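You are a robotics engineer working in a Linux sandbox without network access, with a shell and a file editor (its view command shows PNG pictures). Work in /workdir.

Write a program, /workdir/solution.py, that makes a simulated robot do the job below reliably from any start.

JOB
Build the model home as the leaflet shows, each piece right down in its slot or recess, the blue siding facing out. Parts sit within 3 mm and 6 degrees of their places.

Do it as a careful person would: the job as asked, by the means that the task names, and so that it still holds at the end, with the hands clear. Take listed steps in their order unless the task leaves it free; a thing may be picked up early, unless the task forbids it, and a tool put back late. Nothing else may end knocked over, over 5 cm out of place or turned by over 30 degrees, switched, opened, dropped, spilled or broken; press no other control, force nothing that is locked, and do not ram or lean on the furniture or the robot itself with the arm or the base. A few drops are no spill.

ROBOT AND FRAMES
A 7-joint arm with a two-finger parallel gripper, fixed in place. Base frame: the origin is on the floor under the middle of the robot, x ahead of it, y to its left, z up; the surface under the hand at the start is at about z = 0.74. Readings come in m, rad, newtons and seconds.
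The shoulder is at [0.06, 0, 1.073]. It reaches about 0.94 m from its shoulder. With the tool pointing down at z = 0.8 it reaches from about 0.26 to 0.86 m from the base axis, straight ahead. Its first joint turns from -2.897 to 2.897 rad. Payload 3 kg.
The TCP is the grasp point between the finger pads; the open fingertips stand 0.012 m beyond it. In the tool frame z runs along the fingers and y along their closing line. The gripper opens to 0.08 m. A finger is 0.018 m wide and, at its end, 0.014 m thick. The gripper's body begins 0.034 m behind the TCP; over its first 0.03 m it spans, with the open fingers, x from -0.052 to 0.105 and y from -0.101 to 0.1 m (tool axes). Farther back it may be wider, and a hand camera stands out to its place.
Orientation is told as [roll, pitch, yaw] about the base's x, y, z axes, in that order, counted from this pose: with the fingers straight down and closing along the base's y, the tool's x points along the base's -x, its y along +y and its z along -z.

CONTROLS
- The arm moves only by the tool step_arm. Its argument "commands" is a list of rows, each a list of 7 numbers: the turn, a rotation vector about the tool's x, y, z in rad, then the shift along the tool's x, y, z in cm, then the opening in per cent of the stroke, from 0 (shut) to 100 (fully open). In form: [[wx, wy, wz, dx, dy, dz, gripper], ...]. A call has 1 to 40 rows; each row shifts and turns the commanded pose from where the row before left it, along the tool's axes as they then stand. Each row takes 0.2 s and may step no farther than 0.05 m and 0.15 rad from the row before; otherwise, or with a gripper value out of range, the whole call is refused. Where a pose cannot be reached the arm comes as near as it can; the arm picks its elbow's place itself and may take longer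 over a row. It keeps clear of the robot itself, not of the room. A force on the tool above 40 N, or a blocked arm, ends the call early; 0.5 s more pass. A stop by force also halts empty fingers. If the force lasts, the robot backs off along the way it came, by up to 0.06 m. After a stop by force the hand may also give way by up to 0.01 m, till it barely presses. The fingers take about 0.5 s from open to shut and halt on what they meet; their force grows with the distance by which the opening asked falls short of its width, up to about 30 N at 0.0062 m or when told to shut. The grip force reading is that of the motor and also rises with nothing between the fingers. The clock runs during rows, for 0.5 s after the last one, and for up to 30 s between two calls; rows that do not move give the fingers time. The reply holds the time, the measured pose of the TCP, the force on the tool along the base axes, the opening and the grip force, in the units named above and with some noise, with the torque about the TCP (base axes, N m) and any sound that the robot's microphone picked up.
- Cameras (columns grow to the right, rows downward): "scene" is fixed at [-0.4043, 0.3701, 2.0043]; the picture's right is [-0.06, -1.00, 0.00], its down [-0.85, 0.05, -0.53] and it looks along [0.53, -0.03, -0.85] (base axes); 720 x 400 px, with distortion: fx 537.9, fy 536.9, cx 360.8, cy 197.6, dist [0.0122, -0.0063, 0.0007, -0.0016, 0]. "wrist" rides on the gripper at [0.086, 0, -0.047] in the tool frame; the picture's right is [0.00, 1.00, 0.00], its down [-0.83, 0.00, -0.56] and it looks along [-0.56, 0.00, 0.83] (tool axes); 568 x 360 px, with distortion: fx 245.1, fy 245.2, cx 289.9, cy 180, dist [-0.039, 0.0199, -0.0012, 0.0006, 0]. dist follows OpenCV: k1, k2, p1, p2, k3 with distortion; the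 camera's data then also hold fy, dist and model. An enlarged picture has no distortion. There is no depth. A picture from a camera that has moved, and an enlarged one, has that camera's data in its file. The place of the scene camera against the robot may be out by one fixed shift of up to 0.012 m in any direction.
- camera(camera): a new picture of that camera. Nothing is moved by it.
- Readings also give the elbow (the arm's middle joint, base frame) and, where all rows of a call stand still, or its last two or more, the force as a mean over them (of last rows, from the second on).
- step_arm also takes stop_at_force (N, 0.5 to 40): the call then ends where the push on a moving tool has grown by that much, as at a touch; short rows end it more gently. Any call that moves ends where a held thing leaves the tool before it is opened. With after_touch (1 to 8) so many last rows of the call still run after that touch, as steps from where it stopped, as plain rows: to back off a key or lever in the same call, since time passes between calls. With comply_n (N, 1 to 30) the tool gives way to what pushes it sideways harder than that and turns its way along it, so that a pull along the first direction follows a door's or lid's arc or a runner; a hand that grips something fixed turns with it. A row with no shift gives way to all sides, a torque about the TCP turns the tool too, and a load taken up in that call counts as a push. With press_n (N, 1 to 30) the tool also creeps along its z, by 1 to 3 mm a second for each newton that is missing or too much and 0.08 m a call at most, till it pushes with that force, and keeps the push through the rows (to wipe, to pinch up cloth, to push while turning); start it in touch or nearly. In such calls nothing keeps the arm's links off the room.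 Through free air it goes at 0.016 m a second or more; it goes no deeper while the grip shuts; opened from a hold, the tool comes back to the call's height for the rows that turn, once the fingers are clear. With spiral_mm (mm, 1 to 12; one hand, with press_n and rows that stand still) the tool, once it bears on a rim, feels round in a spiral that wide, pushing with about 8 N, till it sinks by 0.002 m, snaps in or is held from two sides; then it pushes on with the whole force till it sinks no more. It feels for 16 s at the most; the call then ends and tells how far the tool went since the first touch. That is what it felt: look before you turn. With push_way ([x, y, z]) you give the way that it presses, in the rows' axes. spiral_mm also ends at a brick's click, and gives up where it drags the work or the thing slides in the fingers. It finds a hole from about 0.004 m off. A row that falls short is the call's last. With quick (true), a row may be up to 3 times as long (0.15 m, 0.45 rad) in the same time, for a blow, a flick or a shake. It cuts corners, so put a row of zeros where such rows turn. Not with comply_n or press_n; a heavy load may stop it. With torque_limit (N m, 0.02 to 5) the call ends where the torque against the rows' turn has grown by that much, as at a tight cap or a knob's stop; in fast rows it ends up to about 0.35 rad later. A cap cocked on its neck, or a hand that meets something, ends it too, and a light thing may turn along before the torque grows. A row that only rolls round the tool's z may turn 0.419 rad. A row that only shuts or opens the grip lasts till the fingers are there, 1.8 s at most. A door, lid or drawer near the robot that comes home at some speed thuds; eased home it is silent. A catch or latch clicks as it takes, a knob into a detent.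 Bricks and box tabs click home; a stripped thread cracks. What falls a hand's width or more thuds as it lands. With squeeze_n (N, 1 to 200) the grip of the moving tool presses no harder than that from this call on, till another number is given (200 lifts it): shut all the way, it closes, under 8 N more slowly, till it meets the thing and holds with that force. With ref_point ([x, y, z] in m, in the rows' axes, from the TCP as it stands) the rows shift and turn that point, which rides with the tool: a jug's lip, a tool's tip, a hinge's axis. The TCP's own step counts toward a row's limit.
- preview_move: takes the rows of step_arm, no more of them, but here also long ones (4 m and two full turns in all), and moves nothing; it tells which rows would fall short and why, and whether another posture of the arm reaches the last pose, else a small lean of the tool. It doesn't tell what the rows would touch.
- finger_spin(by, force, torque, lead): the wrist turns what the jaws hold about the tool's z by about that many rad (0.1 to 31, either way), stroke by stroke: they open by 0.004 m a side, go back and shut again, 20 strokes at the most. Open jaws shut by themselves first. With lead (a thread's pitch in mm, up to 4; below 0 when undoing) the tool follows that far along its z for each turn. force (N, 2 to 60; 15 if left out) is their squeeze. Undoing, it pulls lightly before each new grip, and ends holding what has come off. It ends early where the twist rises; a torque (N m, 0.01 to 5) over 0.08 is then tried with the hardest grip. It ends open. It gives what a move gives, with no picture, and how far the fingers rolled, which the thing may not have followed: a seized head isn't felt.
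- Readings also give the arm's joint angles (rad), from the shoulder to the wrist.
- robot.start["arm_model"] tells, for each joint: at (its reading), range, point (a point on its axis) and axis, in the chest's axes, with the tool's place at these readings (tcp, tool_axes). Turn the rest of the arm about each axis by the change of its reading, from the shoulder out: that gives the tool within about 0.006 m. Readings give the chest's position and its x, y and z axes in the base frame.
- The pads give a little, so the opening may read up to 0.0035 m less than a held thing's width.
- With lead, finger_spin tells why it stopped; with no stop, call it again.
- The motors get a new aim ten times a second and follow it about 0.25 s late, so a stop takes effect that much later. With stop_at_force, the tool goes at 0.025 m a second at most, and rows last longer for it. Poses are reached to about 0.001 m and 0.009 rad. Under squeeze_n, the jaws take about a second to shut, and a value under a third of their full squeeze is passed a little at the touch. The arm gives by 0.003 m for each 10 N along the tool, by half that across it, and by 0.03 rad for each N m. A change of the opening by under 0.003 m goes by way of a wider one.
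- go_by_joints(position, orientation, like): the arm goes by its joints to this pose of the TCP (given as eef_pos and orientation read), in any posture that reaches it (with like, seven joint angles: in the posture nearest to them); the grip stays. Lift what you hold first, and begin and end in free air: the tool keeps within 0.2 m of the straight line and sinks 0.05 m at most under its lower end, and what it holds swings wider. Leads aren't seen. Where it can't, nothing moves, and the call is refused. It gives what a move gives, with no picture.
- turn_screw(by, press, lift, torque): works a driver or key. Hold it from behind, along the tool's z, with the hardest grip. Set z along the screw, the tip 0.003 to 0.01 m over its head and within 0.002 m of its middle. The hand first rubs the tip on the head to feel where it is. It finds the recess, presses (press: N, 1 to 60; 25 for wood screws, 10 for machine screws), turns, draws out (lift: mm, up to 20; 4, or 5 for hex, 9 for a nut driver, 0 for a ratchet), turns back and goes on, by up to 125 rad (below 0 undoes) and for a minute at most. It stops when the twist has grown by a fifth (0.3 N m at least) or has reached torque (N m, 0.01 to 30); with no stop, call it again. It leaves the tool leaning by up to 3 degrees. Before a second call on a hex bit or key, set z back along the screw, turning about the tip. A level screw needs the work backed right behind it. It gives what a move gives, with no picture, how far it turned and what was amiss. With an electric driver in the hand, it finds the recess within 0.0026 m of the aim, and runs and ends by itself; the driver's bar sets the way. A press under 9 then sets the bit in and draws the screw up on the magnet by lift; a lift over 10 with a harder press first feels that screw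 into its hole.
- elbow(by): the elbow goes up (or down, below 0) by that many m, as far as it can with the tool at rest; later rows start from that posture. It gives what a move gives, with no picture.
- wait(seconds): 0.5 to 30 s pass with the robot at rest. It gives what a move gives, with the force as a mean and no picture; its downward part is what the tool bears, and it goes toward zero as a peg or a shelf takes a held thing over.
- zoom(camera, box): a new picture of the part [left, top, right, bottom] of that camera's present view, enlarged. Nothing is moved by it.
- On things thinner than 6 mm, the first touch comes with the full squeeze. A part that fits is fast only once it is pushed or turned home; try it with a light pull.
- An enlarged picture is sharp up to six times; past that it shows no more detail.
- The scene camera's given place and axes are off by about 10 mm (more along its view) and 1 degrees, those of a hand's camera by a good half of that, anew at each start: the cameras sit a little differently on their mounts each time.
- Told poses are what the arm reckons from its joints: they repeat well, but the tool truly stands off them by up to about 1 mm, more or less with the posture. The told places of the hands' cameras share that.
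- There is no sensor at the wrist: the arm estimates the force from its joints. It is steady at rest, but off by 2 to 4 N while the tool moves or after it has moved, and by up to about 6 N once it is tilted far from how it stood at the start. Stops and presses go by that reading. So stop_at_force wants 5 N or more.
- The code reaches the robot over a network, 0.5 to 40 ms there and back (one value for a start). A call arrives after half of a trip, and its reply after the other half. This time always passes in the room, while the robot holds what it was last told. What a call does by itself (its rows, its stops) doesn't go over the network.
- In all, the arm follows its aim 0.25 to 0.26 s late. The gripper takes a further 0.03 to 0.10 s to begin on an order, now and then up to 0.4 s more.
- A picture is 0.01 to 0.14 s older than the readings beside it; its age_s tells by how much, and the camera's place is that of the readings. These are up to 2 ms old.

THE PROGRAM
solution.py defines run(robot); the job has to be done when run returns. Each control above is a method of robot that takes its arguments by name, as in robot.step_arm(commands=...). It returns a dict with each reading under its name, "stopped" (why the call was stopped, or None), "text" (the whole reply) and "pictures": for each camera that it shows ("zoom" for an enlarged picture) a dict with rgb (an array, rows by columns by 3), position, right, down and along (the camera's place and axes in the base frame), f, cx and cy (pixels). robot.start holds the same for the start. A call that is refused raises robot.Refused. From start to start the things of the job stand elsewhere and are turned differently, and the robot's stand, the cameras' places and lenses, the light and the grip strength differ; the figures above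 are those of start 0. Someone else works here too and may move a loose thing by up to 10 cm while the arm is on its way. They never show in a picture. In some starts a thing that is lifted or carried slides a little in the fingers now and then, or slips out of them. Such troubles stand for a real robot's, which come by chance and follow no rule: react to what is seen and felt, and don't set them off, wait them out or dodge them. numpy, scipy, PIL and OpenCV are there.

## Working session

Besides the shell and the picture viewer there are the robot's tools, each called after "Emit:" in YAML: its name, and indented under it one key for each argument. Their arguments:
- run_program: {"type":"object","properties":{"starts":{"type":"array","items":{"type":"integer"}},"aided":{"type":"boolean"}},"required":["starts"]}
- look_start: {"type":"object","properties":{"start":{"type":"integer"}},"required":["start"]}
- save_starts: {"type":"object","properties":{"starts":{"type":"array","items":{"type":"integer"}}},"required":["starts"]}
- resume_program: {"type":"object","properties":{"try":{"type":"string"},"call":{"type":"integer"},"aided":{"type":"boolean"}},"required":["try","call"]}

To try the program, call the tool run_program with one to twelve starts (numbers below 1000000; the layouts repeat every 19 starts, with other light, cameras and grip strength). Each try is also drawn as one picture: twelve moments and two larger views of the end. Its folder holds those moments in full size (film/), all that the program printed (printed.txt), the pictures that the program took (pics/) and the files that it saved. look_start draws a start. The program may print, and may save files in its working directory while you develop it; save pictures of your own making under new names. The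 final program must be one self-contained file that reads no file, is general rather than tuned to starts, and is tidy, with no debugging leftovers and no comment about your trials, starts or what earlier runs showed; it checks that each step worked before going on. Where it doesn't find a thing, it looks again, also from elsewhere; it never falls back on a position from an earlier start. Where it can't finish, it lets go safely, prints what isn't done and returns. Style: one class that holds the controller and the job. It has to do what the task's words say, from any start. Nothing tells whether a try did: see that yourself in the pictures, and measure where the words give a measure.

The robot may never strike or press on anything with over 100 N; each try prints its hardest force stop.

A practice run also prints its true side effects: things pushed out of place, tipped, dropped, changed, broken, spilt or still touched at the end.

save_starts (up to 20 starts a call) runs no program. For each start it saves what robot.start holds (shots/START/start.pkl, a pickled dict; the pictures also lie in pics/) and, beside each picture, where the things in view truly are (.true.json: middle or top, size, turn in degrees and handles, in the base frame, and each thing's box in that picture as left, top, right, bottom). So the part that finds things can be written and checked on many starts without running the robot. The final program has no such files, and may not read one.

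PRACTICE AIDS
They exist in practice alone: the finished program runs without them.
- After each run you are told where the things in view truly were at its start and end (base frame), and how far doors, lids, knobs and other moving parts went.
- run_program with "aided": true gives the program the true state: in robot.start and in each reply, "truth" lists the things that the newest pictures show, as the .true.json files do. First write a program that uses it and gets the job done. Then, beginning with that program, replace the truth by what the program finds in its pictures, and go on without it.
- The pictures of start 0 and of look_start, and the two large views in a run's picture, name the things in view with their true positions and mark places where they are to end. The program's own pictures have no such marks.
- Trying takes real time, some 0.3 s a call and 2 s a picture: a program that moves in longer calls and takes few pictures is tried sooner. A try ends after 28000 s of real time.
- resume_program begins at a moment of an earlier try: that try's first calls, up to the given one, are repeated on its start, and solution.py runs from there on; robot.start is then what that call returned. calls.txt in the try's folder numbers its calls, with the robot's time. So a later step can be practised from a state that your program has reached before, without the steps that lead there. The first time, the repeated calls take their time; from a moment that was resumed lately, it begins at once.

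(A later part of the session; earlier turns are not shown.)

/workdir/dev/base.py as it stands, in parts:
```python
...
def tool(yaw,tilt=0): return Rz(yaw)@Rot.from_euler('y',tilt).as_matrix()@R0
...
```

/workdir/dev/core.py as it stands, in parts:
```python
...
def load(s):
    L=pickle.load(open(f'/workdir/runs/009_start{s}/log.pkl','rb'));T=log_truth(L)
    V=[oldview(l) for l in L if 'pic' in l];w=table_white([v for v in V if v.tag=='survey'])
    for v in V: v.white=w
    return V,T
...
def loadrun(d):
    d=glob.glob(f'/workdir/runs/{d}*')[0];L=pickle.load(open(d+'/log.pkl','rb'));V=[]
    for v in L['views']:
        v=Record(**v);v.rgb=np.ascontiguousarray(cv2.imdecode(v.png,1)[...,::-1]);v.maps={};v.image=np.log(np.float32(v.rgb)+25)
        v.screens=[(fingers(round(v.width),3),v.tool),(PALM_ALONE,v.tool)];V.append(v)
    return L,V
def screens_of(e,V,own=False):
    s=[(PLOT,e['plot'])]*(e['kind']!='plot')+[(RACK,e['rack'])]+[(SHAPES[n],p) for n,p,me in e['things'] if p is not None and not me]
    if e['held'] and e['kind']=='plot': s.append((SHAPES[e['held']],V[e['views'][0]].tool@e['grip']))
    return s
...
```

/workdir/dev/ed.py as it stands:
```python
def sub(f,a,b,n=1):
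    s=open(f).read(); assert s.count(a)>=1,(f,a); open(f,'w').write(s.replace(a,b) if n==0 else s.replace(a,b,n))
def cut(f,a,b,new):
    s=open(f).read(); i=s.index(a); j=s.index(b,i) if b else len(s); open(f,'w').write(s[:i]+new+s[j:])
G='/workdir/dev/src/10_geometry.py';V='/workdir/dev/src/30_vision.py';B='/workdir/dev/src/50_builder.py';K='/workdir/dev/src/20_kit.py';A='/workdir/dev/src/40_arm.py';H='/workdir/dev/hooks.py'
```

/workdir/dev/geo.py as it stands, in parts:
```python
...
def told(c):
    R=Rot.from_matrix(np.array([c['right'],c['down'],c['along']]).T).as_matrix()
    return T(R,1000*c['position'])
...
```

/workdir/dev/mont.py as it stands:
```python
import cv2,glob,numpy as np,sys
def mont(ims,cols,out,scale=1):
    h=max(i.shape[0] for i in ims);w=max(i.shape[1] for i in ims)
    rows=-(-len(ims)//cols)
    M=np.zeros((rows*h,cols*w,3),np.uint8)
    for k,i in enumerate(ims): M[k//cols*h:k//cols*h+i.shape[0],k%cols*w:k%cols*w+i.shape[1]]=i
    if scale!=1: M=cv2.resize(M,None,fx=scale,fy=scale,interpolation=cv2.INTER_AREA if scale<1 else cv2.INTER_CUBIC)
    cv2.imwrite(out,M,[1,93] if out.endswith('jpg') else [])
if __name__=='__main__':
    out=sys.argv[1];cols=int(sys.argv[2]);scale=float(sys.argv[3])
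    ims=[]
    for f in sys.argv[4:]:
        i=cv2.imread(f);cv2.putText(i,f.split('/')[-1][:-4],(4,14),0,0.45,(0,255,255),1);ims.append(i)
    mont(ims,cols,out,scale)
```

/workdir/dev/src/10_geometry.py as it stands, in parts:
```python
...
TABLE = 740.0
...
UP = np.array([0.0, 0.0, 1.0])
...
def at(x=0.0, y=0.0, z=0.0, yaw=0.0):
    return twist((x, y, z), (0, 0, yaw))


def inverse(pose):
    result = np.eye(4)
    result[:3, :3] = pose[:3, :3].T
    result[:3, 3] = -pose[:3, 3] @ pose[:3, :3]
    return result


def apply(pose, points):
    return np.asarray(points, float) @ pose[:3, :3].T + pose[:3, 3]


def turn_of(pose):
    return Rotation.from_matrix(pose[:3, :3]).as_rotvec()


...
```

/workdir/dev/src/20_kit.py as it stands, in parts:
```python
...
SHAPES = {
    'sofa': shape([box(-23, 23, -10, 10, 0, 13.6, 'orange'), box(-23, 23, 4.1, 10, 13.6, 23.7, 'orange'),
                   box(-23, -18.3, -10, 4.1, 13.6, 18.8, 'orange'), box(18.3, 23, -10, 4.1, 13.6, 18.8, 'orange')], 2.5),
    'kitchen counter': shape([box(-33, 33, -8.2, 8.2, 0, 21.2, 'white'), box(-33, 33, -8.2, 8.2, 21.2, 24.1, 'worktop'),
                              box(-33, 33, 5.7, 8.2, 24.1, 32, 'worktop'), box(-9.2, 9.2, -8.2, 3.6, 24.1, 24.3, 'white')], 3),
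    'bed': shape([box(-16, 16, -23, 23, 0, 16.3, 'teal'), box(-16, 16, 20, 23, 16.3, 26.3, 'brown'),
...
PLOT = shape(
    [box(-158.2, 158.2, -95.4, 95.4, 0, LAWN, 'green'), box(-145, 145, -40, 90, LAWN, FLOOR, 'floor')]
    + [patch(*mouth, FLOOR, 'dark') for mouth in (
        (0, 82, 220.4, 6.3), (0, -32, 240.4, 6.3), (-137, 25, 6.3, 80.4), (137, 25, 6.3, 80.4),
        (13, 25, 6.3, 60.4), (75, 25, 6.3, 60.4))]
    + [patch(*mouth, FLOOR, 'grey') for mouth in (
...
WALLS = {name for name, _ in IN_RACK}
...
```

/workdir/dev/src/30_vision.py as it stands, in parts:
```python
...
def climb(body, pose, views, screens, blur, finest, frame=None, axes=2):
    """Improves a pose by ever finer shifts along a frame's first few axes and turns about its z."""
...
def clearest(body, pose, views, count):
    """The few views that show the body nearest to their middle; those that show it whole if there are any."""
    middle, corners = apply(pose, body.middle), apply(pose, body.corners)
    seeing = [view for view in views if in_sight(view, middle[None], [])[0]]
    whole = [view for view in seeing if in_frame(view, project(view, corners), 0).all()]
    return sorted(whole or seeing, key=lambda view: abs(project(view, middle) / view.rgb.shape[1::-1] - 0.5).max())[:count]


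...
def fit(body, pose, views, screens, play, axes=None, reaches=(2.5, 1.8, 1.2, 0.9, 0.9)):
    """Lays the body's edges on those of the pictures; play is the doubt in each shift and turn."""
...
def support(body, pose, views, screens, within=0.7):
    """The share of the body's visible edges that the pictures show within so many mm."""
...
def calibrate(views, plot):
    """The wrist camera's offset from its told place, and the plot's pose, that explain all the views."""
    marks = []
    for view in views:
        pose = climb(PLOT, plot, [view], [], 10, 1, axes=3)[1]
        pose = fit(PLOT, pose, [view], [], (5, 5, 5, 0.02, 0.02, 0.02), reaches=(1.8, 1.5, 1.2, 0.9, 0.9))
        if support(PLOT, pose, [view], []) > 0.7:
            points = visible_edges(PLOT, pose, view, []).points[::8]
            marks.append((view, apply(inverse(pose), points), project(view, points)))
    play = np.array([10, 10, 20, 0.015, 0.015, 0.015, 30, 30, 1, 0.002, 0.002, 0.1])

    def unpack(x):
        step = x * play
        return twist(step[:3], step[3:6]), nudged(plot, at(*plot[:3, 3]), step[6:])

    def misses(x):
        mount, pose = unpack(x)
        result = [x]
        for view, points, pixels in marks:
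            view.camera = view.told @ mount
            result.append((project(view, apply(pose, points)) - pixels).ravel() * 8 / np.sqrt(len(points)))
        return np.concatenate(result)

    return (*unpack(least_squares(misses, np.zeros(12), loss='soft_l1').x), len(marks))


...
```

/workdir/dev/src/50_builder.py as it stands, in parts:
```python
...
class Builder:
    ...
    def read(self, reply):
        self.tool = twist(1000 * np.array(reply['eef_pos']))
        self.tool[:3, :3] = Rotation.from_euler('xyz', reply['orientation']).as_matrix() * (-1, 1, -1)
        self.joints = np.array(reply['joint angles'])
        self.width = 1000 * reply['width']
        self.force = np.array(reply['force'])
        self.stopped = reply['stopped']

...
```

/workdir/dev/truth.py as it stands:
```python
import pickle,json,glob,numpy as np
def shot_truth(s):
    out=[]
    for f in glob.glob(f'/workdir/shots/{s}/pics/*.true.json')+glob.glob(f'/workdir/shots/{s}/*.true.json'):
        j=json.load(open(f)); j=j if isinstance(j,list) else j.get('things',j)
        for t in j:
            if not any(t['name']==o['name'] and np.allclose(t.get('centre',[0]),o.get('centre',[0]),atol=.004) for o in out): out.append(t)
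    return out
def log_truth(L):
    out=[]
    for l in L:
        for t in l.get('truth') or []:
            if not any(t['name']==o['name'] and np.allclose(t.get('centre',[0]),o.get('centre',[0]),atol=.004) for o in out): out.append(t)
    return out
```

View /workdir/runs/011_start57/film.png

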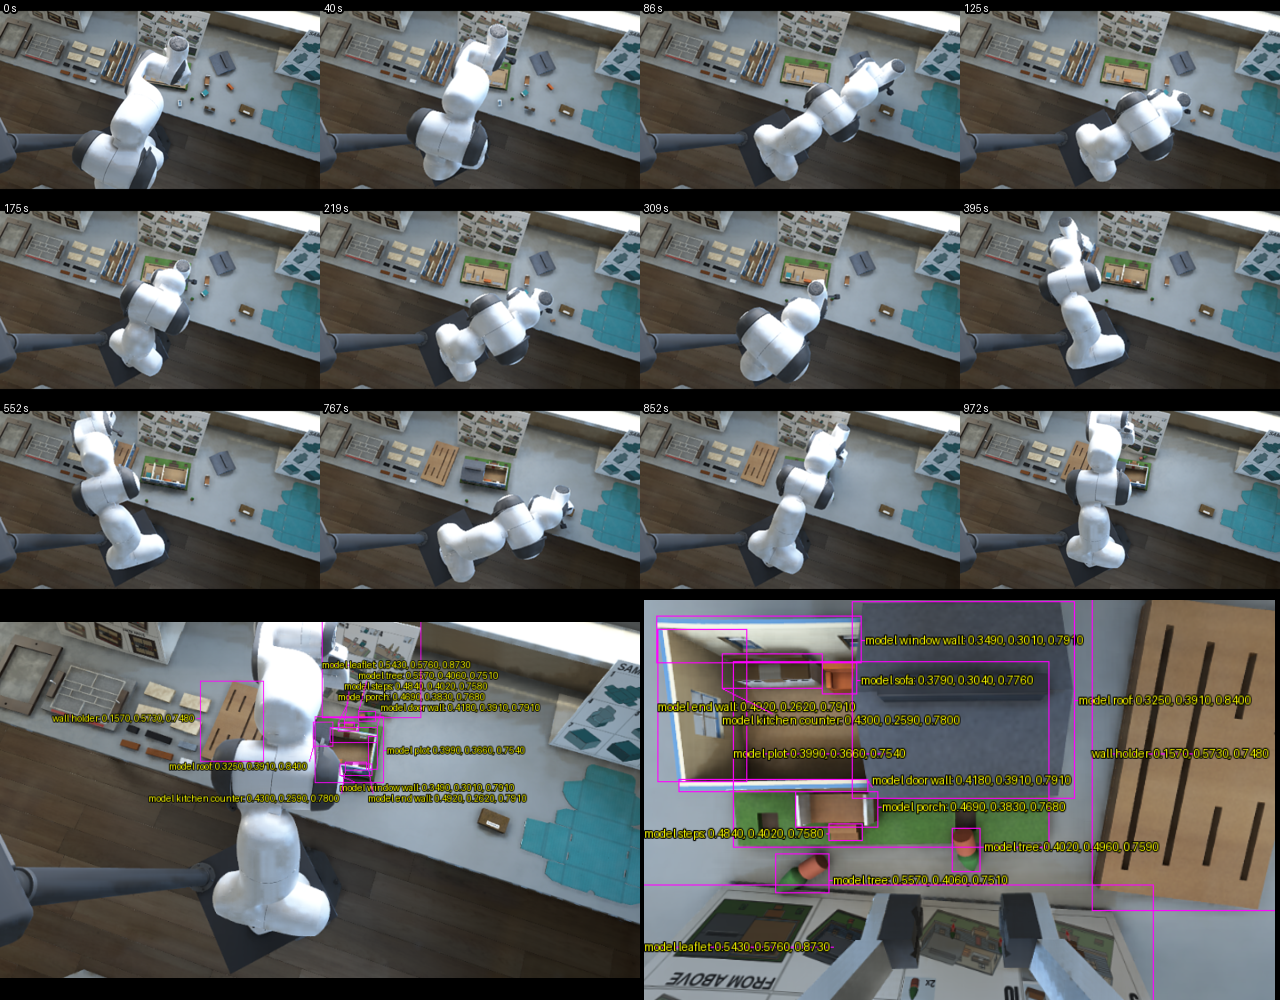

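```bash
cd /workdir; cat > dev/n.sh <<'E'
# usage: n.sh run pattern
sed -e 's/(array(//; s/ vs truth//; s/np.float64//g; s/  */ /g; s/\[ /[/g' /workdir/runs/$1*/notes.txt | grep -E "${2:-.}" | cut -c1-170
E
sh dev/n.sh 011_start57 | sed -n '46,66p'; echo; sh dev/n.sh 011_start58 'counter|plot'; echo; sh dev/n.sh 011_start74 | head -50 | grep -v entry; echo;  sh dev/n.sh 011_start75 'sofa|plot' | head -14
```

```text
#128 t184 down kitchen counter [-1.6, 1.2, -0.7]), True) off [-6. -0.4 5. ] [1.7 7.4 -7.4]
#129 t186 down kitchen counter [-1.3, 1.4, -1.9]), True) off [-6.1 -0.1 4.6] [-0.3 2.4 -2.4]
#129 >>> kitchen counter: it does not go into its place
#134 t193 held kitchen counter 0.78 [0.7 -1.2 -0.5] yaw 0.2 tilt 1 slid [-0.1 -0.1 -0.8] [0.9 13.4 4.6]
#136 t199 entry kitchen counter (0, 0) off [-227.4 124.9 -17. ] [1.2 -0.9 -126.1]
#137 t201 down kitchen counter [-0.4, 1.1, 2.8]), True) off [-228.1 124.3 -22.9] [2. 11.1 -129.1]
#144 t211 examine kitchen counter 0.74/0.87 0.53/0.68 [0.8 0.9 -1.1] yaw -0.3 tilt 0
#148 t218 pick kitchen counter 0.99 merit 24.5 tilt 0.00 final True [0.2 -0.1 -1.1] yaw -0.4 tilt 0
#151 t223 grasp kitchen counter 16.1
#156 t229 held kitchen counter 0.85 [0.6 -0.7 -0.5] yaw -0.5 tilt 1 slid [0.7 0.4 -0.4] [-2.2 6.6 -5.5]
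#157 t229 plot plot 0.95 [0.2 -0.2 -1.9] yaw 0.1 tilt 0 moved [0.2 -0.3 0.2] [-0.8 -0.8 -4.3]
#160 t232 held kitchen counter 0.84 [0.8 -0.8 -0.7] yaw 0.1 tilt 1 slid [0.2 0.1 -0.2] [-2.2 0.2 -0.3]
#161 t232 plot plot 0.96 [-0.2 -0.1 -1.7] yaw 0.2 tilt 0 moved [-0.4 0.1 0.2] [1. -0.1 1.2]
#163 t234 entry kitchen counter (0, 0) off [0. -0.1 6.8] [2.1 3.7 -1.8]
#164 t236 down kitchen counter [1.2, -2.6, 2.2]), True) off [-1.3 -0.1 1.3] [3.2 8.6 -3.8]
#168 t240 inspect kitchen counter 0.97 miss 1.4 turn 0.026 [0.7 -0.7 -0.2] yaw -0.9 tilt 0 off [-1.7 -0.6 1.4]
#172 t246 examine bed 0.93/0.97 0.54/0.52 [0.9 0.4 -0.9] yaw -0.8 tilt 0
#175 t251 pick bed 0.93 merit 21.7 tilt 0.00 final True [0.5 -0. -1.1] yaw -0.8 tilt 0
#178 t255 grasp bed 30.9
#184 t263 held bed 0.9 [0.5 -0.6 -2.3] yaw 0.1 tilt 0 slid [-0.6 0.4 0.7] [-0.7 -10.3 -0.5]
#185 t263 plot plot 0.98 [0.1 -0.9 -1.5] yaw 0.2 tilt 0 moved [0.3 -0.8 0.3] [0.9 0.2 0.8]

#17 t13 guess plot 0.92 [8. -1.2 0. ] yaw -0.6 tilt 0
#36 t42 calibrate plot 6 [0.4 0.3 2.4] yaw 0.3 tilt 0
#52 t82 plot plot 0.98 [1.1 0.2 2.7] yaw 0.2 tilt 0 moved [0.7 -0.1 0.3] [0.3 2.3 -0.2]
#56 t84 plot plot 0.98 [1. 0.2 2.6] yaw 0.2 tilt 0 moved [-0.1 -0.1 -0.1] [-0.6 1.3 -0.8]
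#68 t99 examine kitchen counter 0.58/0.75 0.45/0.56 [-0.2 -0.3 -0.4] yaw 0.4 tilt 0
#71 t104 pick kitchen counter 0.96 merit 24.0 tilt 0.00 final True [-1.6 -0.5 -0.2] yaw 0.6 tilt 0
#74 t109 grasp kitchen counter 16.4
#79 t115 held kitchen counter 0.92 [-1.5 2.2 1.2] yaw 0.8 tilt 0 slid [-0.5 0.4 -1.4] [0.3 -8.4 -5.4]
#80 t115 plot plot 0.97 [0.1 0.4 2.4] yaw 0.3 tilt 0 moved [-0.9 0.2 -0.2] [-0.7 -1.6 1.3]
#83 t118 held kitchen counter 0.92 [-1.2 0.9 1.7] yaw 0.4 tilt 1 slid [0.2 0.1 -0.4] [0.3 -6.5 -1.5]
#84 t118 plot plot 0.95 [0.2 -0.2 2.5] yaw 0.2 tilt 0 moved [0.1 -0.6 0.1] [-0.5 -1.7 -0.5]
#86 t121 entry kitchen counter (0, 0) off [0.4 0. 6.1] [-2.8 -2.1 2.4]
#87 t123 down kitchen counter [-2.6, -4.4, 9. ]), False) off [-0.4 0.4 1.2] [-1.8 -4.2 6.4]
#91 t127 inspect kitchen counter 0.92 miss 1.3 turn 0.064 [0.1 0.8 1.7] yaw 0.5 tilt 4 off [2.3 0.4 1.3]

#18 t12 guess plot 0.92 [5. -2.2 0. ] yaw -0.2 tilt 0
#32 t35 calibrate plot 6 [0.5 0.5 -4.6] yaw 0.1 tilt 0
#37 t66 examine sofa 0.71/0.51 0.66/0.63 [0.8 -0.4 -0. ] yaw 179.8 tilt 0
#40 t70 pick sofa 0.65 merit 20.7 tilt 0.17 final True [-0. -0.4 -0.2] yaw -179.9 tilt 0
#43 t74 grasp sofa 45.5
#49 t84 held sofa 0.64 [0.5 0.3 -0. ] yaw 179.9 tilt 0 slid [0.3 -0.5 -0.6] [0.4 -17.7 -0.7]
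#50 t84 plot plot 0.97 [1.1 1.4 -4.2] yaw 0.2 tilt 0 moved [0.6 0.9 0.5] [-1.8 -0.2 0.9]
#53 t87 held sofa 0.66 [-0.2 0.5 0.1] yaw -179.7 tilt 1 slid [0.2 -0.1 -0.1] [-0.4 -3.1 -0.6]
#54 t87 plot plot 0.98 [0.9 1.6 -4.3] yaw 0.2 tilt 0 moved [-0.1 0.1 -0.1] [-0.3 0.1 0.5]
#59 t93 down sofa [-0.3, 1.4, 0.5]), True) off [0.2 -0. 6.6] [-2.2 -4.1 -5.6]
#60 t95 down sofa [-0.2, 2. , 1.2]), True) off [0.1 -0.2 5.7] [1.8 0.8 2.3]
#61 t96 down sofa [-0.5, 1.9, 1.4]), True) off [0.2 0. 5.8] [1.8 -1.2 -0. ]
#64 t100 down sofa [-0.2, 1. , 0.6]), True) off [-0. -2.2 4.7] [-2.2 1.8 -4.5]
#65 t101 down sofa [0.8, 1.6, 0.6]), True) off [0.1 -2.2 4.7] [-0.2 0.8 -2.7]
#68 t105 down sofa [-1.2, 0.7, 2.2]), True) off [-0.3 1.7 6.2] [-0.2 -1.2 6. ]
#73 t110 down sofa [-3.3, 3.3, 1.8]), True) off [1.3 -0. 6.1] [8.8 3.8 2.9]
#74 t112 down sofa [-3.7, 3.2, 2.4]), True) off [1.2 -0.3 6. ] [3.8 0.8 1.3]
#79 t117 down sofa [2.7, -1.9, 2.1]), True) off [-0.4 -0. 6. ] [-1.2 -1.2 -5. ]
#80 t119 down sofa [2.7, -2. , 2.3]), True) off [-0.4 -0. 6. ] [-1.2 -1.2 -5. ]
#85 t124 down sofa [1.2, 2.7, 2.2]), True) off [-0.8 -3.3 4.7] [4.8 3.7 0.9]
#86 t126 down sofa [0.4, 1.6, 1.5]), True) off [-0.7 -3.3 4.6] [-1.2 1.8 1.5]
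#90 t131 down sofa [0.4, 1.3, 0.8]), True) off [-0.4 4.3 6.7] [-2.2 1.8 0.5]
#94 t136 down sofa [2.3, 2.9, 1.4]), True) off [0.5 -4.9 4.9] [-2.2 -2.2 -3.2]
#95 t138 down sofa [3.3, 4. , 2.6]), True) off [0.6 -4.9 5. ] [8.8 -3.1 -3.5]
#99 t142 down sofa [-0.6, 1.4, 2.1]), True) off [-0.2 5.7 7.1] [-2.2 -1.2 -1. ]
#99 >>> sofa: it does not go into its place
#105 t152 held sofa 0.68 [-0.8 -0.2 -0.5] yaw 179.4 tilt 9 slid [1. -0. -0.4] [0.5 0.9 -1.5]
#108 t158 down sofa [1.2, 1.8, 0.4]), True) off [71.6 -227.3 -18.3] [0.7 0.4 2249.1]
#116 t169 examine sofa 0.64/0.52 0.69/0.63 [0.7 -0. 0.7] yaw 0.3 tilt 0
#119 t172 pick sofa 0.54 merit 22.2 tilt 0.17 final True [0.9 -0.3 0.7] yaw 0.1 tilt 0
#122 t177 grasp sofa 45.5
#128 t183 held sofa 0.56 [0. -0.3 -0. ] yaw 0.1 tilt 0 slid [0.3 -0.1 0.1] [0.2 10.1 -0.6]
#129 t183 plot plot 0.97 [0.6 -0.8 -4.1] yaw 0.2 tilt 0 moved [-1.4 -3.3 0.2] [1.9 3. 1.1]
#132 t191 held sofa 0.66 [0.4 -0.9 0.3] yaw 0.2 tilt 0 slid [0.6 -0.2 -0.3] [1. 1.6 -1. ]
#133 t191 plot plot 0.98 [0.4 -0.8 -4.3] yaw 0.3 tilt 0 moved [-0.2 -0. -0.2] [0.5 0.9 0.3]
#136 t196 down sofa [1. , 0.3, 1.8]), True) off [-0.3 -0.1 5. ] [-5.6 1.4 -1.1]
#137 t197 down sofa [0.2, 0.9, 1.8]), True) off [-0.2 0.5 5. ] [6.4 -1.5 -0.6]
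#140 t201 down sofa [0.5, 1.2, 2.9]), True) off [0.3 0.9 5.2] [-5.6 -0.5 -0.8]

#18 t12 guess plot 0.78 [-2.2 -7.6 0. ] yaw 0.5 tilt 0
#37 t40 calibrate plot 6 [-0. -0.2 0.2] yaw -0.1 tilt 0
#41 t71 examine sofa 0.83/0.84 0.66/0.81 [-0.3 0.2 -0.2] yaw -0.1 tilt 0
#45 t78 pick sofa 0.91 merit 24.5 tilt 0.00 final True [0.1 0.2 -0.4] yaw -0.0 tilt 0
#48 t83 grasp sofa 19.5
#54 t89 held sofa 0.94 [0.2 -1.3 -0.3] yaw -0.3 tilt 0 slid [-0.9 0.1 0.1] [-1.2 -7.2 0.2]
#55 t89 plot plot 0.97 [0.2 -0.1 0.4] yaw -0.2 tilt 0 moved [0.2 0.1 0.2] [0.7 1.7 -0.3]
#58 t92 held sofa 0.92 [0.1 -1.7 -0.5] yaw -0.4 tilt 1 slid [-0.5 0.1 0.2] [-0.9 -2.1 1. ]
#59 t92 plot plot 0.97 [0.3 0.1 0.6] yaw -0.1 tilt 0 moved [0.1 0.2 0.2] [0. 0.8 0.2]
#61 t94 entry sofa (0, 0) off [0. -0.5 6.4] [-2.9 -2.3 -3.3]
#62 t96 down sofa [-1.2, -0.5, 8.3]), False) off [0.3 0.8 1.9] [3.1 4.6 -3.3]
#66 t100 inspect sofa 0.96 miss 1.4 turn 0.035 [-0.8 -0.6 -1.5] yaw -0.2 tilt 5 off [-1.8 -0.2 0.2]
#84 t127 plot plot 0.95 [0.4 -0.3 0.3] yaw -0.1 tilt 0 moved [0.1 -0.4 -0.3] [-0.5 -0.3 0. ]
#88 t130 plot plot 0.96 [0.1 -0.3 0.4] yaw -0.2 tilt 0 moved [-0.3 -0.1 0.1] [0.1 0.8 -0.4]
```

```bash
cd /workdir; export OMP_NUM_THREADS=1; cat runs/011_start74/pics/007_zoom.json; echo; cat > dev/t1.py <<'E'
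exec(open('/workdir/dev/core.py').read())
for r in sys.argv[1:]:
    L,V=loadrun(r);log=L['log']
    cal=[e for e in log if e['kind']=='calibrate']
    close=[V[i] for i in cal[0]['views']] if cal else V[10:15]
    P=[e for e in log if e['kind']=='plot'][0]['plot']
    T=[t for t in close[0].truth if t['name']=='model plot'][0]
    print(r,'mount',L['mount'][:3,3],1e3*turn_of(L['mount']),'bias',L['bias'],'told mount',L['told_mount'][:3,3],'truth',T['centre'],T['yaw'])
    hov=[V[e['views'][0]] for e in log if e['kind']=='plot'][:6]
    for v in close+clearest(PLOT,P,V[:10],2)+hov[::2]:
        v.told=at(*-L['bias'])@v.reported;v.camera=v.told@L['mount']
        p=climb(PLOT,P,[v],[],3,1,axes=3)[1];p=fit(PLOT,p,[v],[],(5,5,5,.02,.02,.02),reaches=(1.8,1.5,1.2,.9,.9))
        print('   ',v.n,'tool z',v.tool[:3,2],'h %.0f'%(v.camera[2,3]-TABLE),'plot',p[:3,3],1e3*turn_of(p@inverse(at(yaw=np.radians(T['yaw'])))),'%.2f'%support(PLOT,p,[v],[]))
E
python3 dev/t1.py 011_start57 011_start65 011_start71 011_start60
```

```text
{"position": [0.1219, 0.3494, 1.2632], "right": [-0.9849, 0.1731, -0.0021], "down": [0.1589, 0.9085, 0.3866], "along": [0.0688, 0.3804, -0.9222], "f": 477.6, "cx": 296.1, "cy": 78.6, "age_s": 0.041}
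011_start57 mount [2.31 0.86 4.04] [4.77 4.72 9.38] bias [ 0.6  -0.36 -0.94] told mount [ 85.85  -0.07 -47.79] truth [0.399, 0.366, 0.754] 143.0
    26 tool z [-0.  0. -1.] h 287 plot [399.89 366.41 738.46] [ -5.7    4.42 -11.85] 0.84
    28 tool z [-0.1  -0.1  -0.99] h 273 plot [399.9  366.22 738.11] [ -2.73   1.38 -13.21] 0.87
    31 tool z [ 0.33  0.35 -0.88] h 208 plot [400.45 365.93 737.25] [ -7.2    0.76 -11.5 ] 0.95
    34 tool z [-0.11 -0.11 -0.99] h 273 plot [399.22 366.22 738.46] [ -2.96   0.37 -12.43] 0.93
    36 tool z [ 0.    0.01 -1.  ] h 287 plot [399.72 366.38 737.15] [ -5.39  -5.54 -13.03] 0.97
    8 tool z [-0.13 -0.15 -0.98] h 521 plot [399.78 365.69 738.18] [ -7.16   4.01 -11.58] 0.85
    11 tool z [-0.18 -0.07 -0.98] h 520 plot [400.15 366.55 737.47] [  2.46   2.48 -10.27] 0.91
    55 tool z [ 0. -0. -1.] h 114 plot [399.16 366.04 738.2 ] [ -0.52  -5.92 -13.97] 0.90
    88 tool z [ 0.01 -0.   -1.  ] h 138 plot [399.39 366.21 738.15] [ -0.86  -5.08 -12.72] 0.87
    157 tool z [ 0.  0. -1.] h 138 plot [399.39 365.87 738.  ] [ -1.42  -5.86 -16.87] 0.87
011_start65 mount [ 1.06 -5.11 13.18] [-0.63 -2.24  1.78] bias [ 1.02 -0.04 -0.42] told mount [ 85.81  -0.06 -47.3 ] truth [0.333, 0.351, 0.754] 133.0
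    25 tool z [-0.  0. -1.] h 276 plot [332.57 351.28 739.49] [ 1.17  4.   -0.94] 0.97
    27 tool z [-0.09 -0.12 -0.99] h 261 plot [332.54 351.24 739.57] [-2.15  2.34 -0.49] 0.93
    29 tool z [-0.09 -0.12 -0.99] h 261 plot [332.75 351.23 739.29] [-0.97  1.71 -0.48] 0.87
    31 tool z [ 0.  0. -1.] h 276 plot [332.64 351.22 739.37] [-4.34  2.17 -0.95] 0.97
    7 tool z [-0.13 -0.15 -0.98] h 509 plot [332.59 351.11 739.64] [-10.07   8.83   0.02] 0.93
    50 tool z [ 0.13  0.11 -0.99] h 120 plot [332.34 350.92 739.66] [ 2.21 -3.08 -0.05] 0.87
    77 tool z [ 0.  0. -1.] h 126 plot [332.12 351.19 739.69] [ 0.62 -1.96  0.79] 0.87
    105 tool z [-0.  0. -1.] h 133 plot [332.07 350.72 740.05] [-0.48 -3.03 -1.2 ] 0.88
011_start71 mount [ 3.71 -0.32  0.35] [-10.03  10.23  -3.82] bias [-0.91  0.27 -0.45] told mount [ 85.83   0.02 -47.32] truth [0.474, 0.342, 0.754] 133.0
    26 tool z [-0. -0. -1.] h 289 plot [473.32 341.26 740.82] [-10.78  10.92   1.19] 0.81
    28 tool z [-0.12 -0.09 -0.99] h 275 plot [473.93 341.13 740.81] [0.34 1.57 1.63] 0.84
    30 tool z [ 0.37  0.3  -0.88] h 209 plot [473.9  342.42 739.75] [1.87 2.47 2.7 ] 0.94
    32 tool z [-0.12 -0.09 -0.99] h 275 plot [474.08 341.59 740.2 ] [-2.53  3.43  0.83] 0.94
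    34 tool z [-0.  0. -1.] h 289 plot [474.16 341.55 741.16] [-1.23  1.14  2.45] 0.90
    10 tool z [-0.19 -0.07 -0.98] h 523 plot [473.52 340.87 742.27] [ 2.3  -3.17  2.4 ] 0.74
    8 tool z [-0.13 -0.16 -0.98] h 523 plot [473.21 341.61 741.84] [-8.2  14.77  3.19] 0.85
    50 tool z [-0.  0. -1.] h 118 plot [475.27 341.4  740.54] [-0.34  3.77 -0.68] 0.89
    80 tool z [-0.01  0.   -1.  ] h 140 plot [474.84 341.22 741.16] [0.31 7.35 3.16] 0.84
    110 tool z [-0.  0. -1.] h 147 plot [473.53 341.69 740.1 ] [-1.65  1.53  0.7 ] 0.68
011_start60 mount [0.77 1.83 5.52] [ 2.02  1.2  -1.07] bias [ 0.76 -0.31 -0.73] told mount [ 85.73   0.02 -47.65] truth [0.451, 0.337, 0.754] -44.0
    27 tool z [ 0.  0. -1.] h 286 plot [450.86 336.31 739.52] [ 4.35 -5.35 -0.74] 0.95
    29 tool z [-0.12 -0.09 -0.99] h 272 plot [450.95 336.59 740.13] [ 1.45  2.47 -0.97] 0.90
    32 tool z [ 0.37  0.31 -0.88] h 208 plot [450.68 336.94 739.93] [-0.05  1.74 -0.87] 0.96
    35 tool z [-0.12 -0.1  -0.99] h 273 plot [450.84 336.68 739.91] [ 0.28  0.92 -1.57] 0.95
    37 tool z [ 0. -0. -1.] h 286 plot [450.99 336.6  739.71] [ 1.47 -1.27 -1.77] 0.93
    11 tool z [-0.19 -0.07 -0.98] h 519 plot [450.51 337.07 739.6 ] [ 4.27  5.8  -0.91] 0.94
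    8 tool z [-0.13 -0.15 -0.98] h 519 plot [451.13 336.5  740.28] [-5.15  9.68 -1.54] 0.87
    73 tool z [-0.  0. -1.] h 115 plot [451.3  336.67 740.05] [-4.32  4.58 -1.3 ] 0.93
    102 tool z [-0.13  0.11 -0.99] h 125 plot [451.29 336.69 740.09] [-5.18  3.73 -0.72] 0.90
    130 tool z [-0.  0. -1.] h 143 plot [451.04 336.24 740.08] [ 3.67  0.96 -0.35] 0.86
```

```bash
cd /workdir; export OMP_NUM_THREADS=1; python3 - <<'E'
exec(open('dev/ed.py').read())
sub(V,"30, 30, 1, 0.002, 0.002, 0.1]","30, 30, 0.01, 0.001, 0.001, 0.1]")
E
cat > dev/t_grip.py <<'E'
exec(open('/workdir/dev/core.py').read())
def tr(v,name,p):
    T=[t for t in v.truth if t['name']=='model '+name]
    return T and min((1000*np.array(t['centre']) for t in T),key=lambda c:np.linalg.norm(c-p))
rows=[]
for r in sys.argv[1:]:
    L,V=loadrun(r);log=L['log']
    cal=[e for e in log if e['kind']=='calibrate']
    close=[V[i] for i in cal[0]['views']] if cal else V[10:15]
    P=[e for e in log if e['kind']=='plot'][0]['plot'];P=at(*P[:2,3],TABLE,np.arctan2(P[1,0],P[0,0]))
    for v in V: v.told=at(*-L['bias'])@v.reported;v.camera=v.told@L['mount'];v.tool=v.told@inverse(L['told_mount'])
    M,P,u=calibrate(close+clearest(PLOT,P,V[:10],2),P);print(r,M[:3,3],1e3*turn_of(M),u)
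    for v in V: v.camera=v.told@M
    for i,e in enumerate(log):
        if e['kind']!='pick' or [x['kind'] for x in log[i+1:i+6]]!=['grasp','held','plot','held','plot']: continue
        ex=log[i-1];h1,p1,h2,p2=log[i+2:i+6];b=SHAPES[e['name']];sc=screens_of(e,V)
        z0=TABLE+(6.5 if e['name'] in WALLS else 0)
        start=at(*e['pose'][:2,3],z0,np.arctan2(e['pose'][1,0],e['pose'][0,0]));tool=e['pose']@inverse(h1['grip'])
        EV=[V[k] for k in ex['views']];PV=[V[e['views'][0]]]
        R=(1.5,1.2,.9,.9,.7)
        est={'ex':fit(b,start,EV,sc,(4,4,.05,.002,.002,.1),reaches=R),'exz':fit(b,start,EV,sc,(4,4,3,.002,.002,.1),reaches=R),'all':fit(b,start,EV+PV,sc,(4,4,3,.002,.002,.1),reaches=R),
             'pk':fit(b,start,PV,sc,(4,4,.05,.002,.002,.1),reaches=R),'pkz':fit(b,start,PV,sc,(4,4,3,.002,.002,.1),reaches=R)}
        hv=V[h2['views'][0]];pv=V[p2['views'][0]]
        est={k:hv.tool@inverse(tool)@p for k,p in est.items()}
        est['hand']=fit(b,est['all'],[hv],screens_of(h2,V),(1.5,.7,1.5,.006,.03,.008),hv.tool,reaches=R)
        est['handz']=fit(b,est['all'],[hv],screens_of(h2,V),(1.5,.7,.05,.006,.03,.008),hv.tool,reaches=R)
        pp=at(*p2['pose'][:2,3],TABLE,np.arctan2(p2['pose'][1,0],p2['pose'][0,0]))
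        pp=fit(PLOT,pp,[pv],screens_of(p2,V),(3,3,2,.002,.002,.01),reaches=(2,1.5,1.2,.9,.9));perr=apply(pp,PLOT.middle)-tr(pv,'plot',pp[:3,3])
        t=tr(hv,e['name'],hv.tool[:3,3])
        if t is None or len(t)==0: continue
        ax=np.cross(hv.tool[:3,1],UP);ax*=np.sign(ax@hv.tool[:3,0])
        row=[(apply(p,b.middle)-t-perr)@ax for p in est.values()];zz=[(p@inverse(est['ex']))[2,3] for p in ()]
        dz=[apply(est[k],b.middle)[2]-apply(est['ex'],b.middle)[2] for k in('exz','all','pkz','hand')]
        rows.append((e['name'],row,dz));print('  %-16s'%e['name'],np.array(row),'dz',np.array(dz),'plot z %.1f'%perr[2])
pickle.dump(rows,open('/tmp/rows_%s.pkl'%sys.argv[1],'wb'))
E
(python3 dev/t_grip.py 011_start57 011_start65 010_start42 > /tmp/a.txt & python3 dev/t_grip.py 011_start71 011_start60 >/tmp/b.txt; wait); grep start /tmp/a.txt /tmp/b.txt; cat > /tmp/s.py <<'E'
import pickle,glob,numpy as np
np.set_printoptions(precision=2,suppress=True,linewidth=200)
R=sum([pickle.load(open(f,'rb')) for f in glob.glob('/tmp/rows_*.pkl')],[])
print('ex exz all pk pkz hand handz | dz exz all pkz hand')
for n in dict.fromkeys(r[0] for r in R):
    a=np.array([r[1] for r in R if r[0]==n]);z=np.array([r[2] for r in R if r[0]==n]);print('%-16s'%n,len(a),a.mean(0),a.std(0),z.mean(0))
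a=np.array([r[1] for r in R]);print(np.sqrt((a**2).mean(0)))
E
python3 /tmp/s.py; grep -o "plot z.*" /tmp/a.txt /tmp/b.txt | cut -d' ' -f3 | tr '\n' ' '
```

```text
/tmp/a.txt:011_start57 [2.18 2.74 2.64] [6.81 5.06 9.4 ] 7
/tmp/a.txt:011_start65 [ 1.08 -4.8  12.74] [-0.5  -2.29  1.74] 5
/tmp/a.txt:010_start42 [-2.32  0.08 -1.79] [  0.5   -0.93 -11.81] 6
/tmp/b.txt:011_start71 [ 3.72 -0.63  0.56] [-10.45  10.17  -3.69] 7
/tmp/b.txt:011_start60 [0.77 1.82 5.52] [ 1.98  1.18 -1.09] 7
ex exz all pk pkz hand handz | dz exz all pkz hand
sofa             5 [ 0.27  0.34  0.24 -0.26 -0.73 -0.22 -0.29] [0.91 0.9  0.86 0.52 0.39 0.96 1.05] [-0.45 -0.09 -0.67 -0.07]
kitchen counter  6 [ 0.55  0.55  0.35 -0.14  0.16  0.19 -0.15] [1.1  1.08 0.94 0.52 0.59 1.2  1.1 ] [-0.29  0.4   0.12  0.67]
bed              5 [ 0.34  0.34  0.33 -0.01 -0.37 -0.19  0.18] [0.99 0.98 1.02 0.64 0.55 0.29 1.07] [-0.01  0.15 -0.46 -0.09]
bathtub          5 [0.27 0.22 0.57 0.56 0.79 0.49 0.56] [1.12 1.07 1.2  1.05 1.08 0.59 0.57] [1.31 0.42 0.37 0.36]
partition        10 [0.24 0.31 0.44 0.58 0.55 0.53 0.42] [0.61 0.71 0.68 0.77 0.78 0.49 0.54] [1.37 1.16 1.44 1.62]
window wall      5 [-0.44 -0.35 -0.47 -1.84  1.12 -0.47 -0.51] [1.04 1.07 1.23 1.61 1.42 1.22 1.23] [0.62 0.49 1.91 1.55]
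end wall         10 [-0.24 -0.25 -0.22  0.45  0.35  0.04 -0.01] [0.52 0.53 0.48 0.3  0.51 0.48 0.54] [1.1  0.99 2.64 1.36]
door wall        5 [ 0.22  0.31  0.28 -0.69  0.75  0.27  0.34] [0.73 0.59 1.01 1.13 0.47 1.01 1.11] [0.83 0.86 2.38 1.76]
roof             5 [-0.56 -0.65 -0.33 -0.39 -0.41 -0.27 -0.16] [3.21 3.36 2.73 2.44 2.55 2.66 2.54] [0.28 0.13 0.33 0.34]
porch            5 [-0.06 -0.09 -0.12 -0.27 -0.26  0.04 -0.25] [0.48 0.48 0.43 0.47 0.44 0.47 0.45] [ 0.3   0.4  -0.03  0.26]
steps            5 [ 0.16  0.16  0.16  0.   -0.01 -0.69  0.16] [1.38 1.35 1.38 1.54 1.57 1.12 0.94] [ 0.02 -0.11 -0.5  -0.91]
tree             9 [0.33 0.35 0.34 0.16 0.36 0.36 0.33] [0.66 0.71 0.71 0.91 1.01 0.98 0.93] [1.07 0.83 0.53 0.86]
[1.22 1.25 1.17 1.24 1.2  1.12 1.11]
0.4 0.1 0.5 0.5 0.3 0.5 0.5 1.1 0.3 0.0 -0.2 0.5 0.8 0.2 -0.2 0.1 0.1 0.5 0.3 0.2 -0.0 -0.3 -0.1 -0.1 0.3 0.2 -0.3 0.5 0.1 -0.1 0.4 0.2 0.3 0.3 0.2 0.2 0.0 0.3 0.4 0.1 -0.1 -0.3 -0.8 -0.5 0.1 -0.1 0.1 0.6 0.0 -0.1 0.0 -0.1 0.2 -0.3 0.0 0.4 0.3 0.5 0.8 0.3 0.3 0.0 0.0 0.1 0.0 0.4 0.1 -0.2 -0.0 -0.3 -0.3 -0.0 -0.5 -0.5 0.1 
```

```bash
cd /workdir; ls; ls dev dev/src runs; wc -l dev/src/* dev/hooks.py; cat dev/mk.sh; cat dev/hooks.py; cat dev/n.sh; cat dev/ed.py
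```

```text
dev
pics
runs
shots
solution.py
start0
dev:
a.jpg
a.png
b.jpg
base.py
c.jpg
cal.pkl
cal12.pkl
core.py
ed.py
fitparts.py
fitplot.py
geo.py
hooks.py
m0.jpg
m1.jpg
m2.jpg
m3.jpg
mk.sh
mont.py
n.sh
ortho.py
s19.jpg
s28.jpg
showlog.py
src
t1.py
t_cal.py
t_col.py
t_grip.py
t_plan.py
t_search.py
truth.py

dev/src:
10_geometry.py
20_kit.py
30_vision.py
40_arm.py
50_builder.py

runs:
002_start1
003_start12
004_start8
005_start12
006_start12
007_start8
008_start8
009_start19
009_start20
009_start22
009_start24
009_start25
009_start27
009_start28
009_start32
009_start33
009_start34
009_start35
009_start37
010_start38
010_start42
010_start46
011_start57
011_start58
011_start59
011_start60
011_start62
011_start64
011_start65
011_start71
011_start72
011_start73
011_start74
011_start75
  219 dev/src/10_geometry.py
  127 dev/src/20_kit.py
  365 dev/src/30_vision.py
   62 dev/src/40_arm.py
  586 dev/src/50_builder.py
   54 dev/hooks.py
 1413 total
cd /workdir; cat dev/src/[0-8]*.py > solution.py
if [ "$1" != final ]; then cat dev/hooks.py >> solution.py; fi
python3 -m py_compile solution.py && wc -l solution.py; rm -rf __pycache__


# ======== development hooks ========
import pickle, time, traceback
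np.set_printoptions(suppress=True, linewidth=200, precision=1)
class Spy:
    def __init__(s, robot, out):
        s.robot, s.out, s.start, s.Refused, s.n, s.truth, s.t = robot, out, robot.start, robot.Refused, 0, None, 0
    def __getattr__(s, name):
        def call(**k):
            s.n += 1
            try: r = getattr(s.robot, name)(**k)
            except s.Refused as e:
                s.out.write(f'   #{s.n} {name} REFUSED {e}\n'); raise
            s.truth = r.get('truth', s.truth); s.t = r.get('time', s.t)
            if (r.get('stopped') and 'as much as was asked' not in r['text']) or 'sound' in r.get('text', '') or k.get('spiral_mm') or k.get('press_n'):
                extra = [l[:110] for l in r['text'].split('\n') if l.split(':')[0] not in ('time','eef_pos','orientation','torque','finger_force','joint angles','elbow','chest position','chest axes','truth') and 'joints allow' not in l]
                s.out.write(f'   #{s.n} {name} {extra}\n')
            return r
        return call
class Dev(Builder):
    def note(s, kind, piece, pose, views, info):
        spy = s.robot; name = 'model ' + (piece.name if piece else 'plot'); body = piece.body if piece else PLOT
        line = f'#{spy.n} t{spy.t:.0f} {kind} {name[6:]} {info}'
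        mid = apply(pose, body.middle)
        if views and spy.truth:
            T = [t for t in spy.truth if t['name'] == name]
            if T:
                t = min(T, key=lambda t: np.linalg.norm(1000 * np.array(t['centre']) - mid))
                line += f" vs truth {mid - 1000 * np.array(t['centre'])} yaw {np.degrees(wrap(np.arctan2(pose[1,0],pose[0,0]) - np.radians(t['yaw']))):.1f} tilt {t['tilt']}"
        if kind == 'held':
            d = inverse(views[0].tool) @ pose
            line += f' slid {apply(d, body.middle) - apply(s.grip, body.middle)} {1e3 * turn_of(d @ inverse(s.grip))}'
        if kind == 'inspect': line += f' off {(inverse(s.plot) @ pose - piece.home)[:3, 3]}'
        if kind == 'plot': line += f' moved {(pose - s.plot)[:3, 3]} {1e3 * turn_of(pose @ inverse(s.plot))}'
        if piece and not views and kind != 'grasp':
            d = inverse(s.plot) @ pose
            line += f' off {(d - piece.home)[:3, 3]} {1e3 * turn_of(d @ inverse(piece.home))}'
        spy.out.write(line + '\n'); spy.out.flush()
        s.log.append(dict(n=spy.n, kind=kind, name=name[6:], pose=pose, info=info, truth=spy.truth if views else None, plot=s.plot, rack=s.rack, grip=s.grip,
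            held=s.held and s.held.name, things=[(p.name, s.plot @ p.home if p.placed else p.pose, p is piece) for p in s.pieces if p is not s.held], views=[v.id for v in views]))
    def photograph(s, box):
        v = super().photograph(box); v.id = len(s.views); v.n = s.robot.n; v.truth = s.robot.truth; s.views.append(v); return v
def run(robot):
    out = open('notes.txt', 'w'); spy = Spy(robot, out); b = Dev(spy); b.log, b.views = [], []; t0 = time.time()
    import builtins
    def say(*a): out.write(f'#{spy.n} >>> ' + ' '.join(map(str, a)) + '\n'); builtins.print(*a)
    globals()['print'] = say
    try: b.build()
    except Exception: say(traceback.format_exc()[-900:])
    finally:
        out.write(f'real {time.time() - t0:.0f}s sim {spy.t:.0f}s calls {spy.n} pics {len(b.views)} mount {b.mount[:3, 3]} {1e3 * turn_of(b.mount)} bias {b.bias} leaflet {b.leaflet and (b.leaflet[1][:2, 3], b.leaflet[0].low[0].round(), b.leaflet[0].high[0].round())}\n'); out.close()
        keep = lambda v: dict({k: x for k, x in vars(v).items() if k not in ('rgb', 'image', 'maps', 'screens')}, png=cv2.imencode('.jpg', v.rgb[..., ::-1], [1, 97, cv2.IMWRITE_JPEG_SAMPLING_FACTOR, cv2.IMWRITE_JPEG_SAMPLING_FACTOR_444])[1])
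        pickle.dump(dict(log=b.log, views=[keep(v) for v in b.views], mount=b.mount, told_mount=b.told_mount, bias=b.bias, plot=b.plot), open('log.pkl', 'wb'))
# usage: n.sh run pattern
sed -e 's/(array(//; s/ vs truth//; s/np.float64//g; s/  */ /g; s/\[ /[/g' /workdir/runs/$1*/notes.txt | grep -E "${2:-.}" | cut -c1-170
def sub(f,a,b,n=1):
    s=open(f).read(); assert s.count(a)>=1,(f,a); open(f,'w').write(s.replace(a,b) if n==0 else s.replace(a,b,n))
def cut(f,a,b,new):
    s=open(f).read(); i=s.index(a); j=s.index(b,i) if b else len(s); open(f,'w').write(s[:i]+new+s[j:])
G='/workdir/dev/src/10_geometry.py';V='/workdir/dev/src/30_vision.py';B='/workdir/dev/src/50_builder.py';K='/workdir/dev/src/20_kit.py';A='/workdir/dev/src/40_arm.py';H='/workdir/dev/hooks.py'
```

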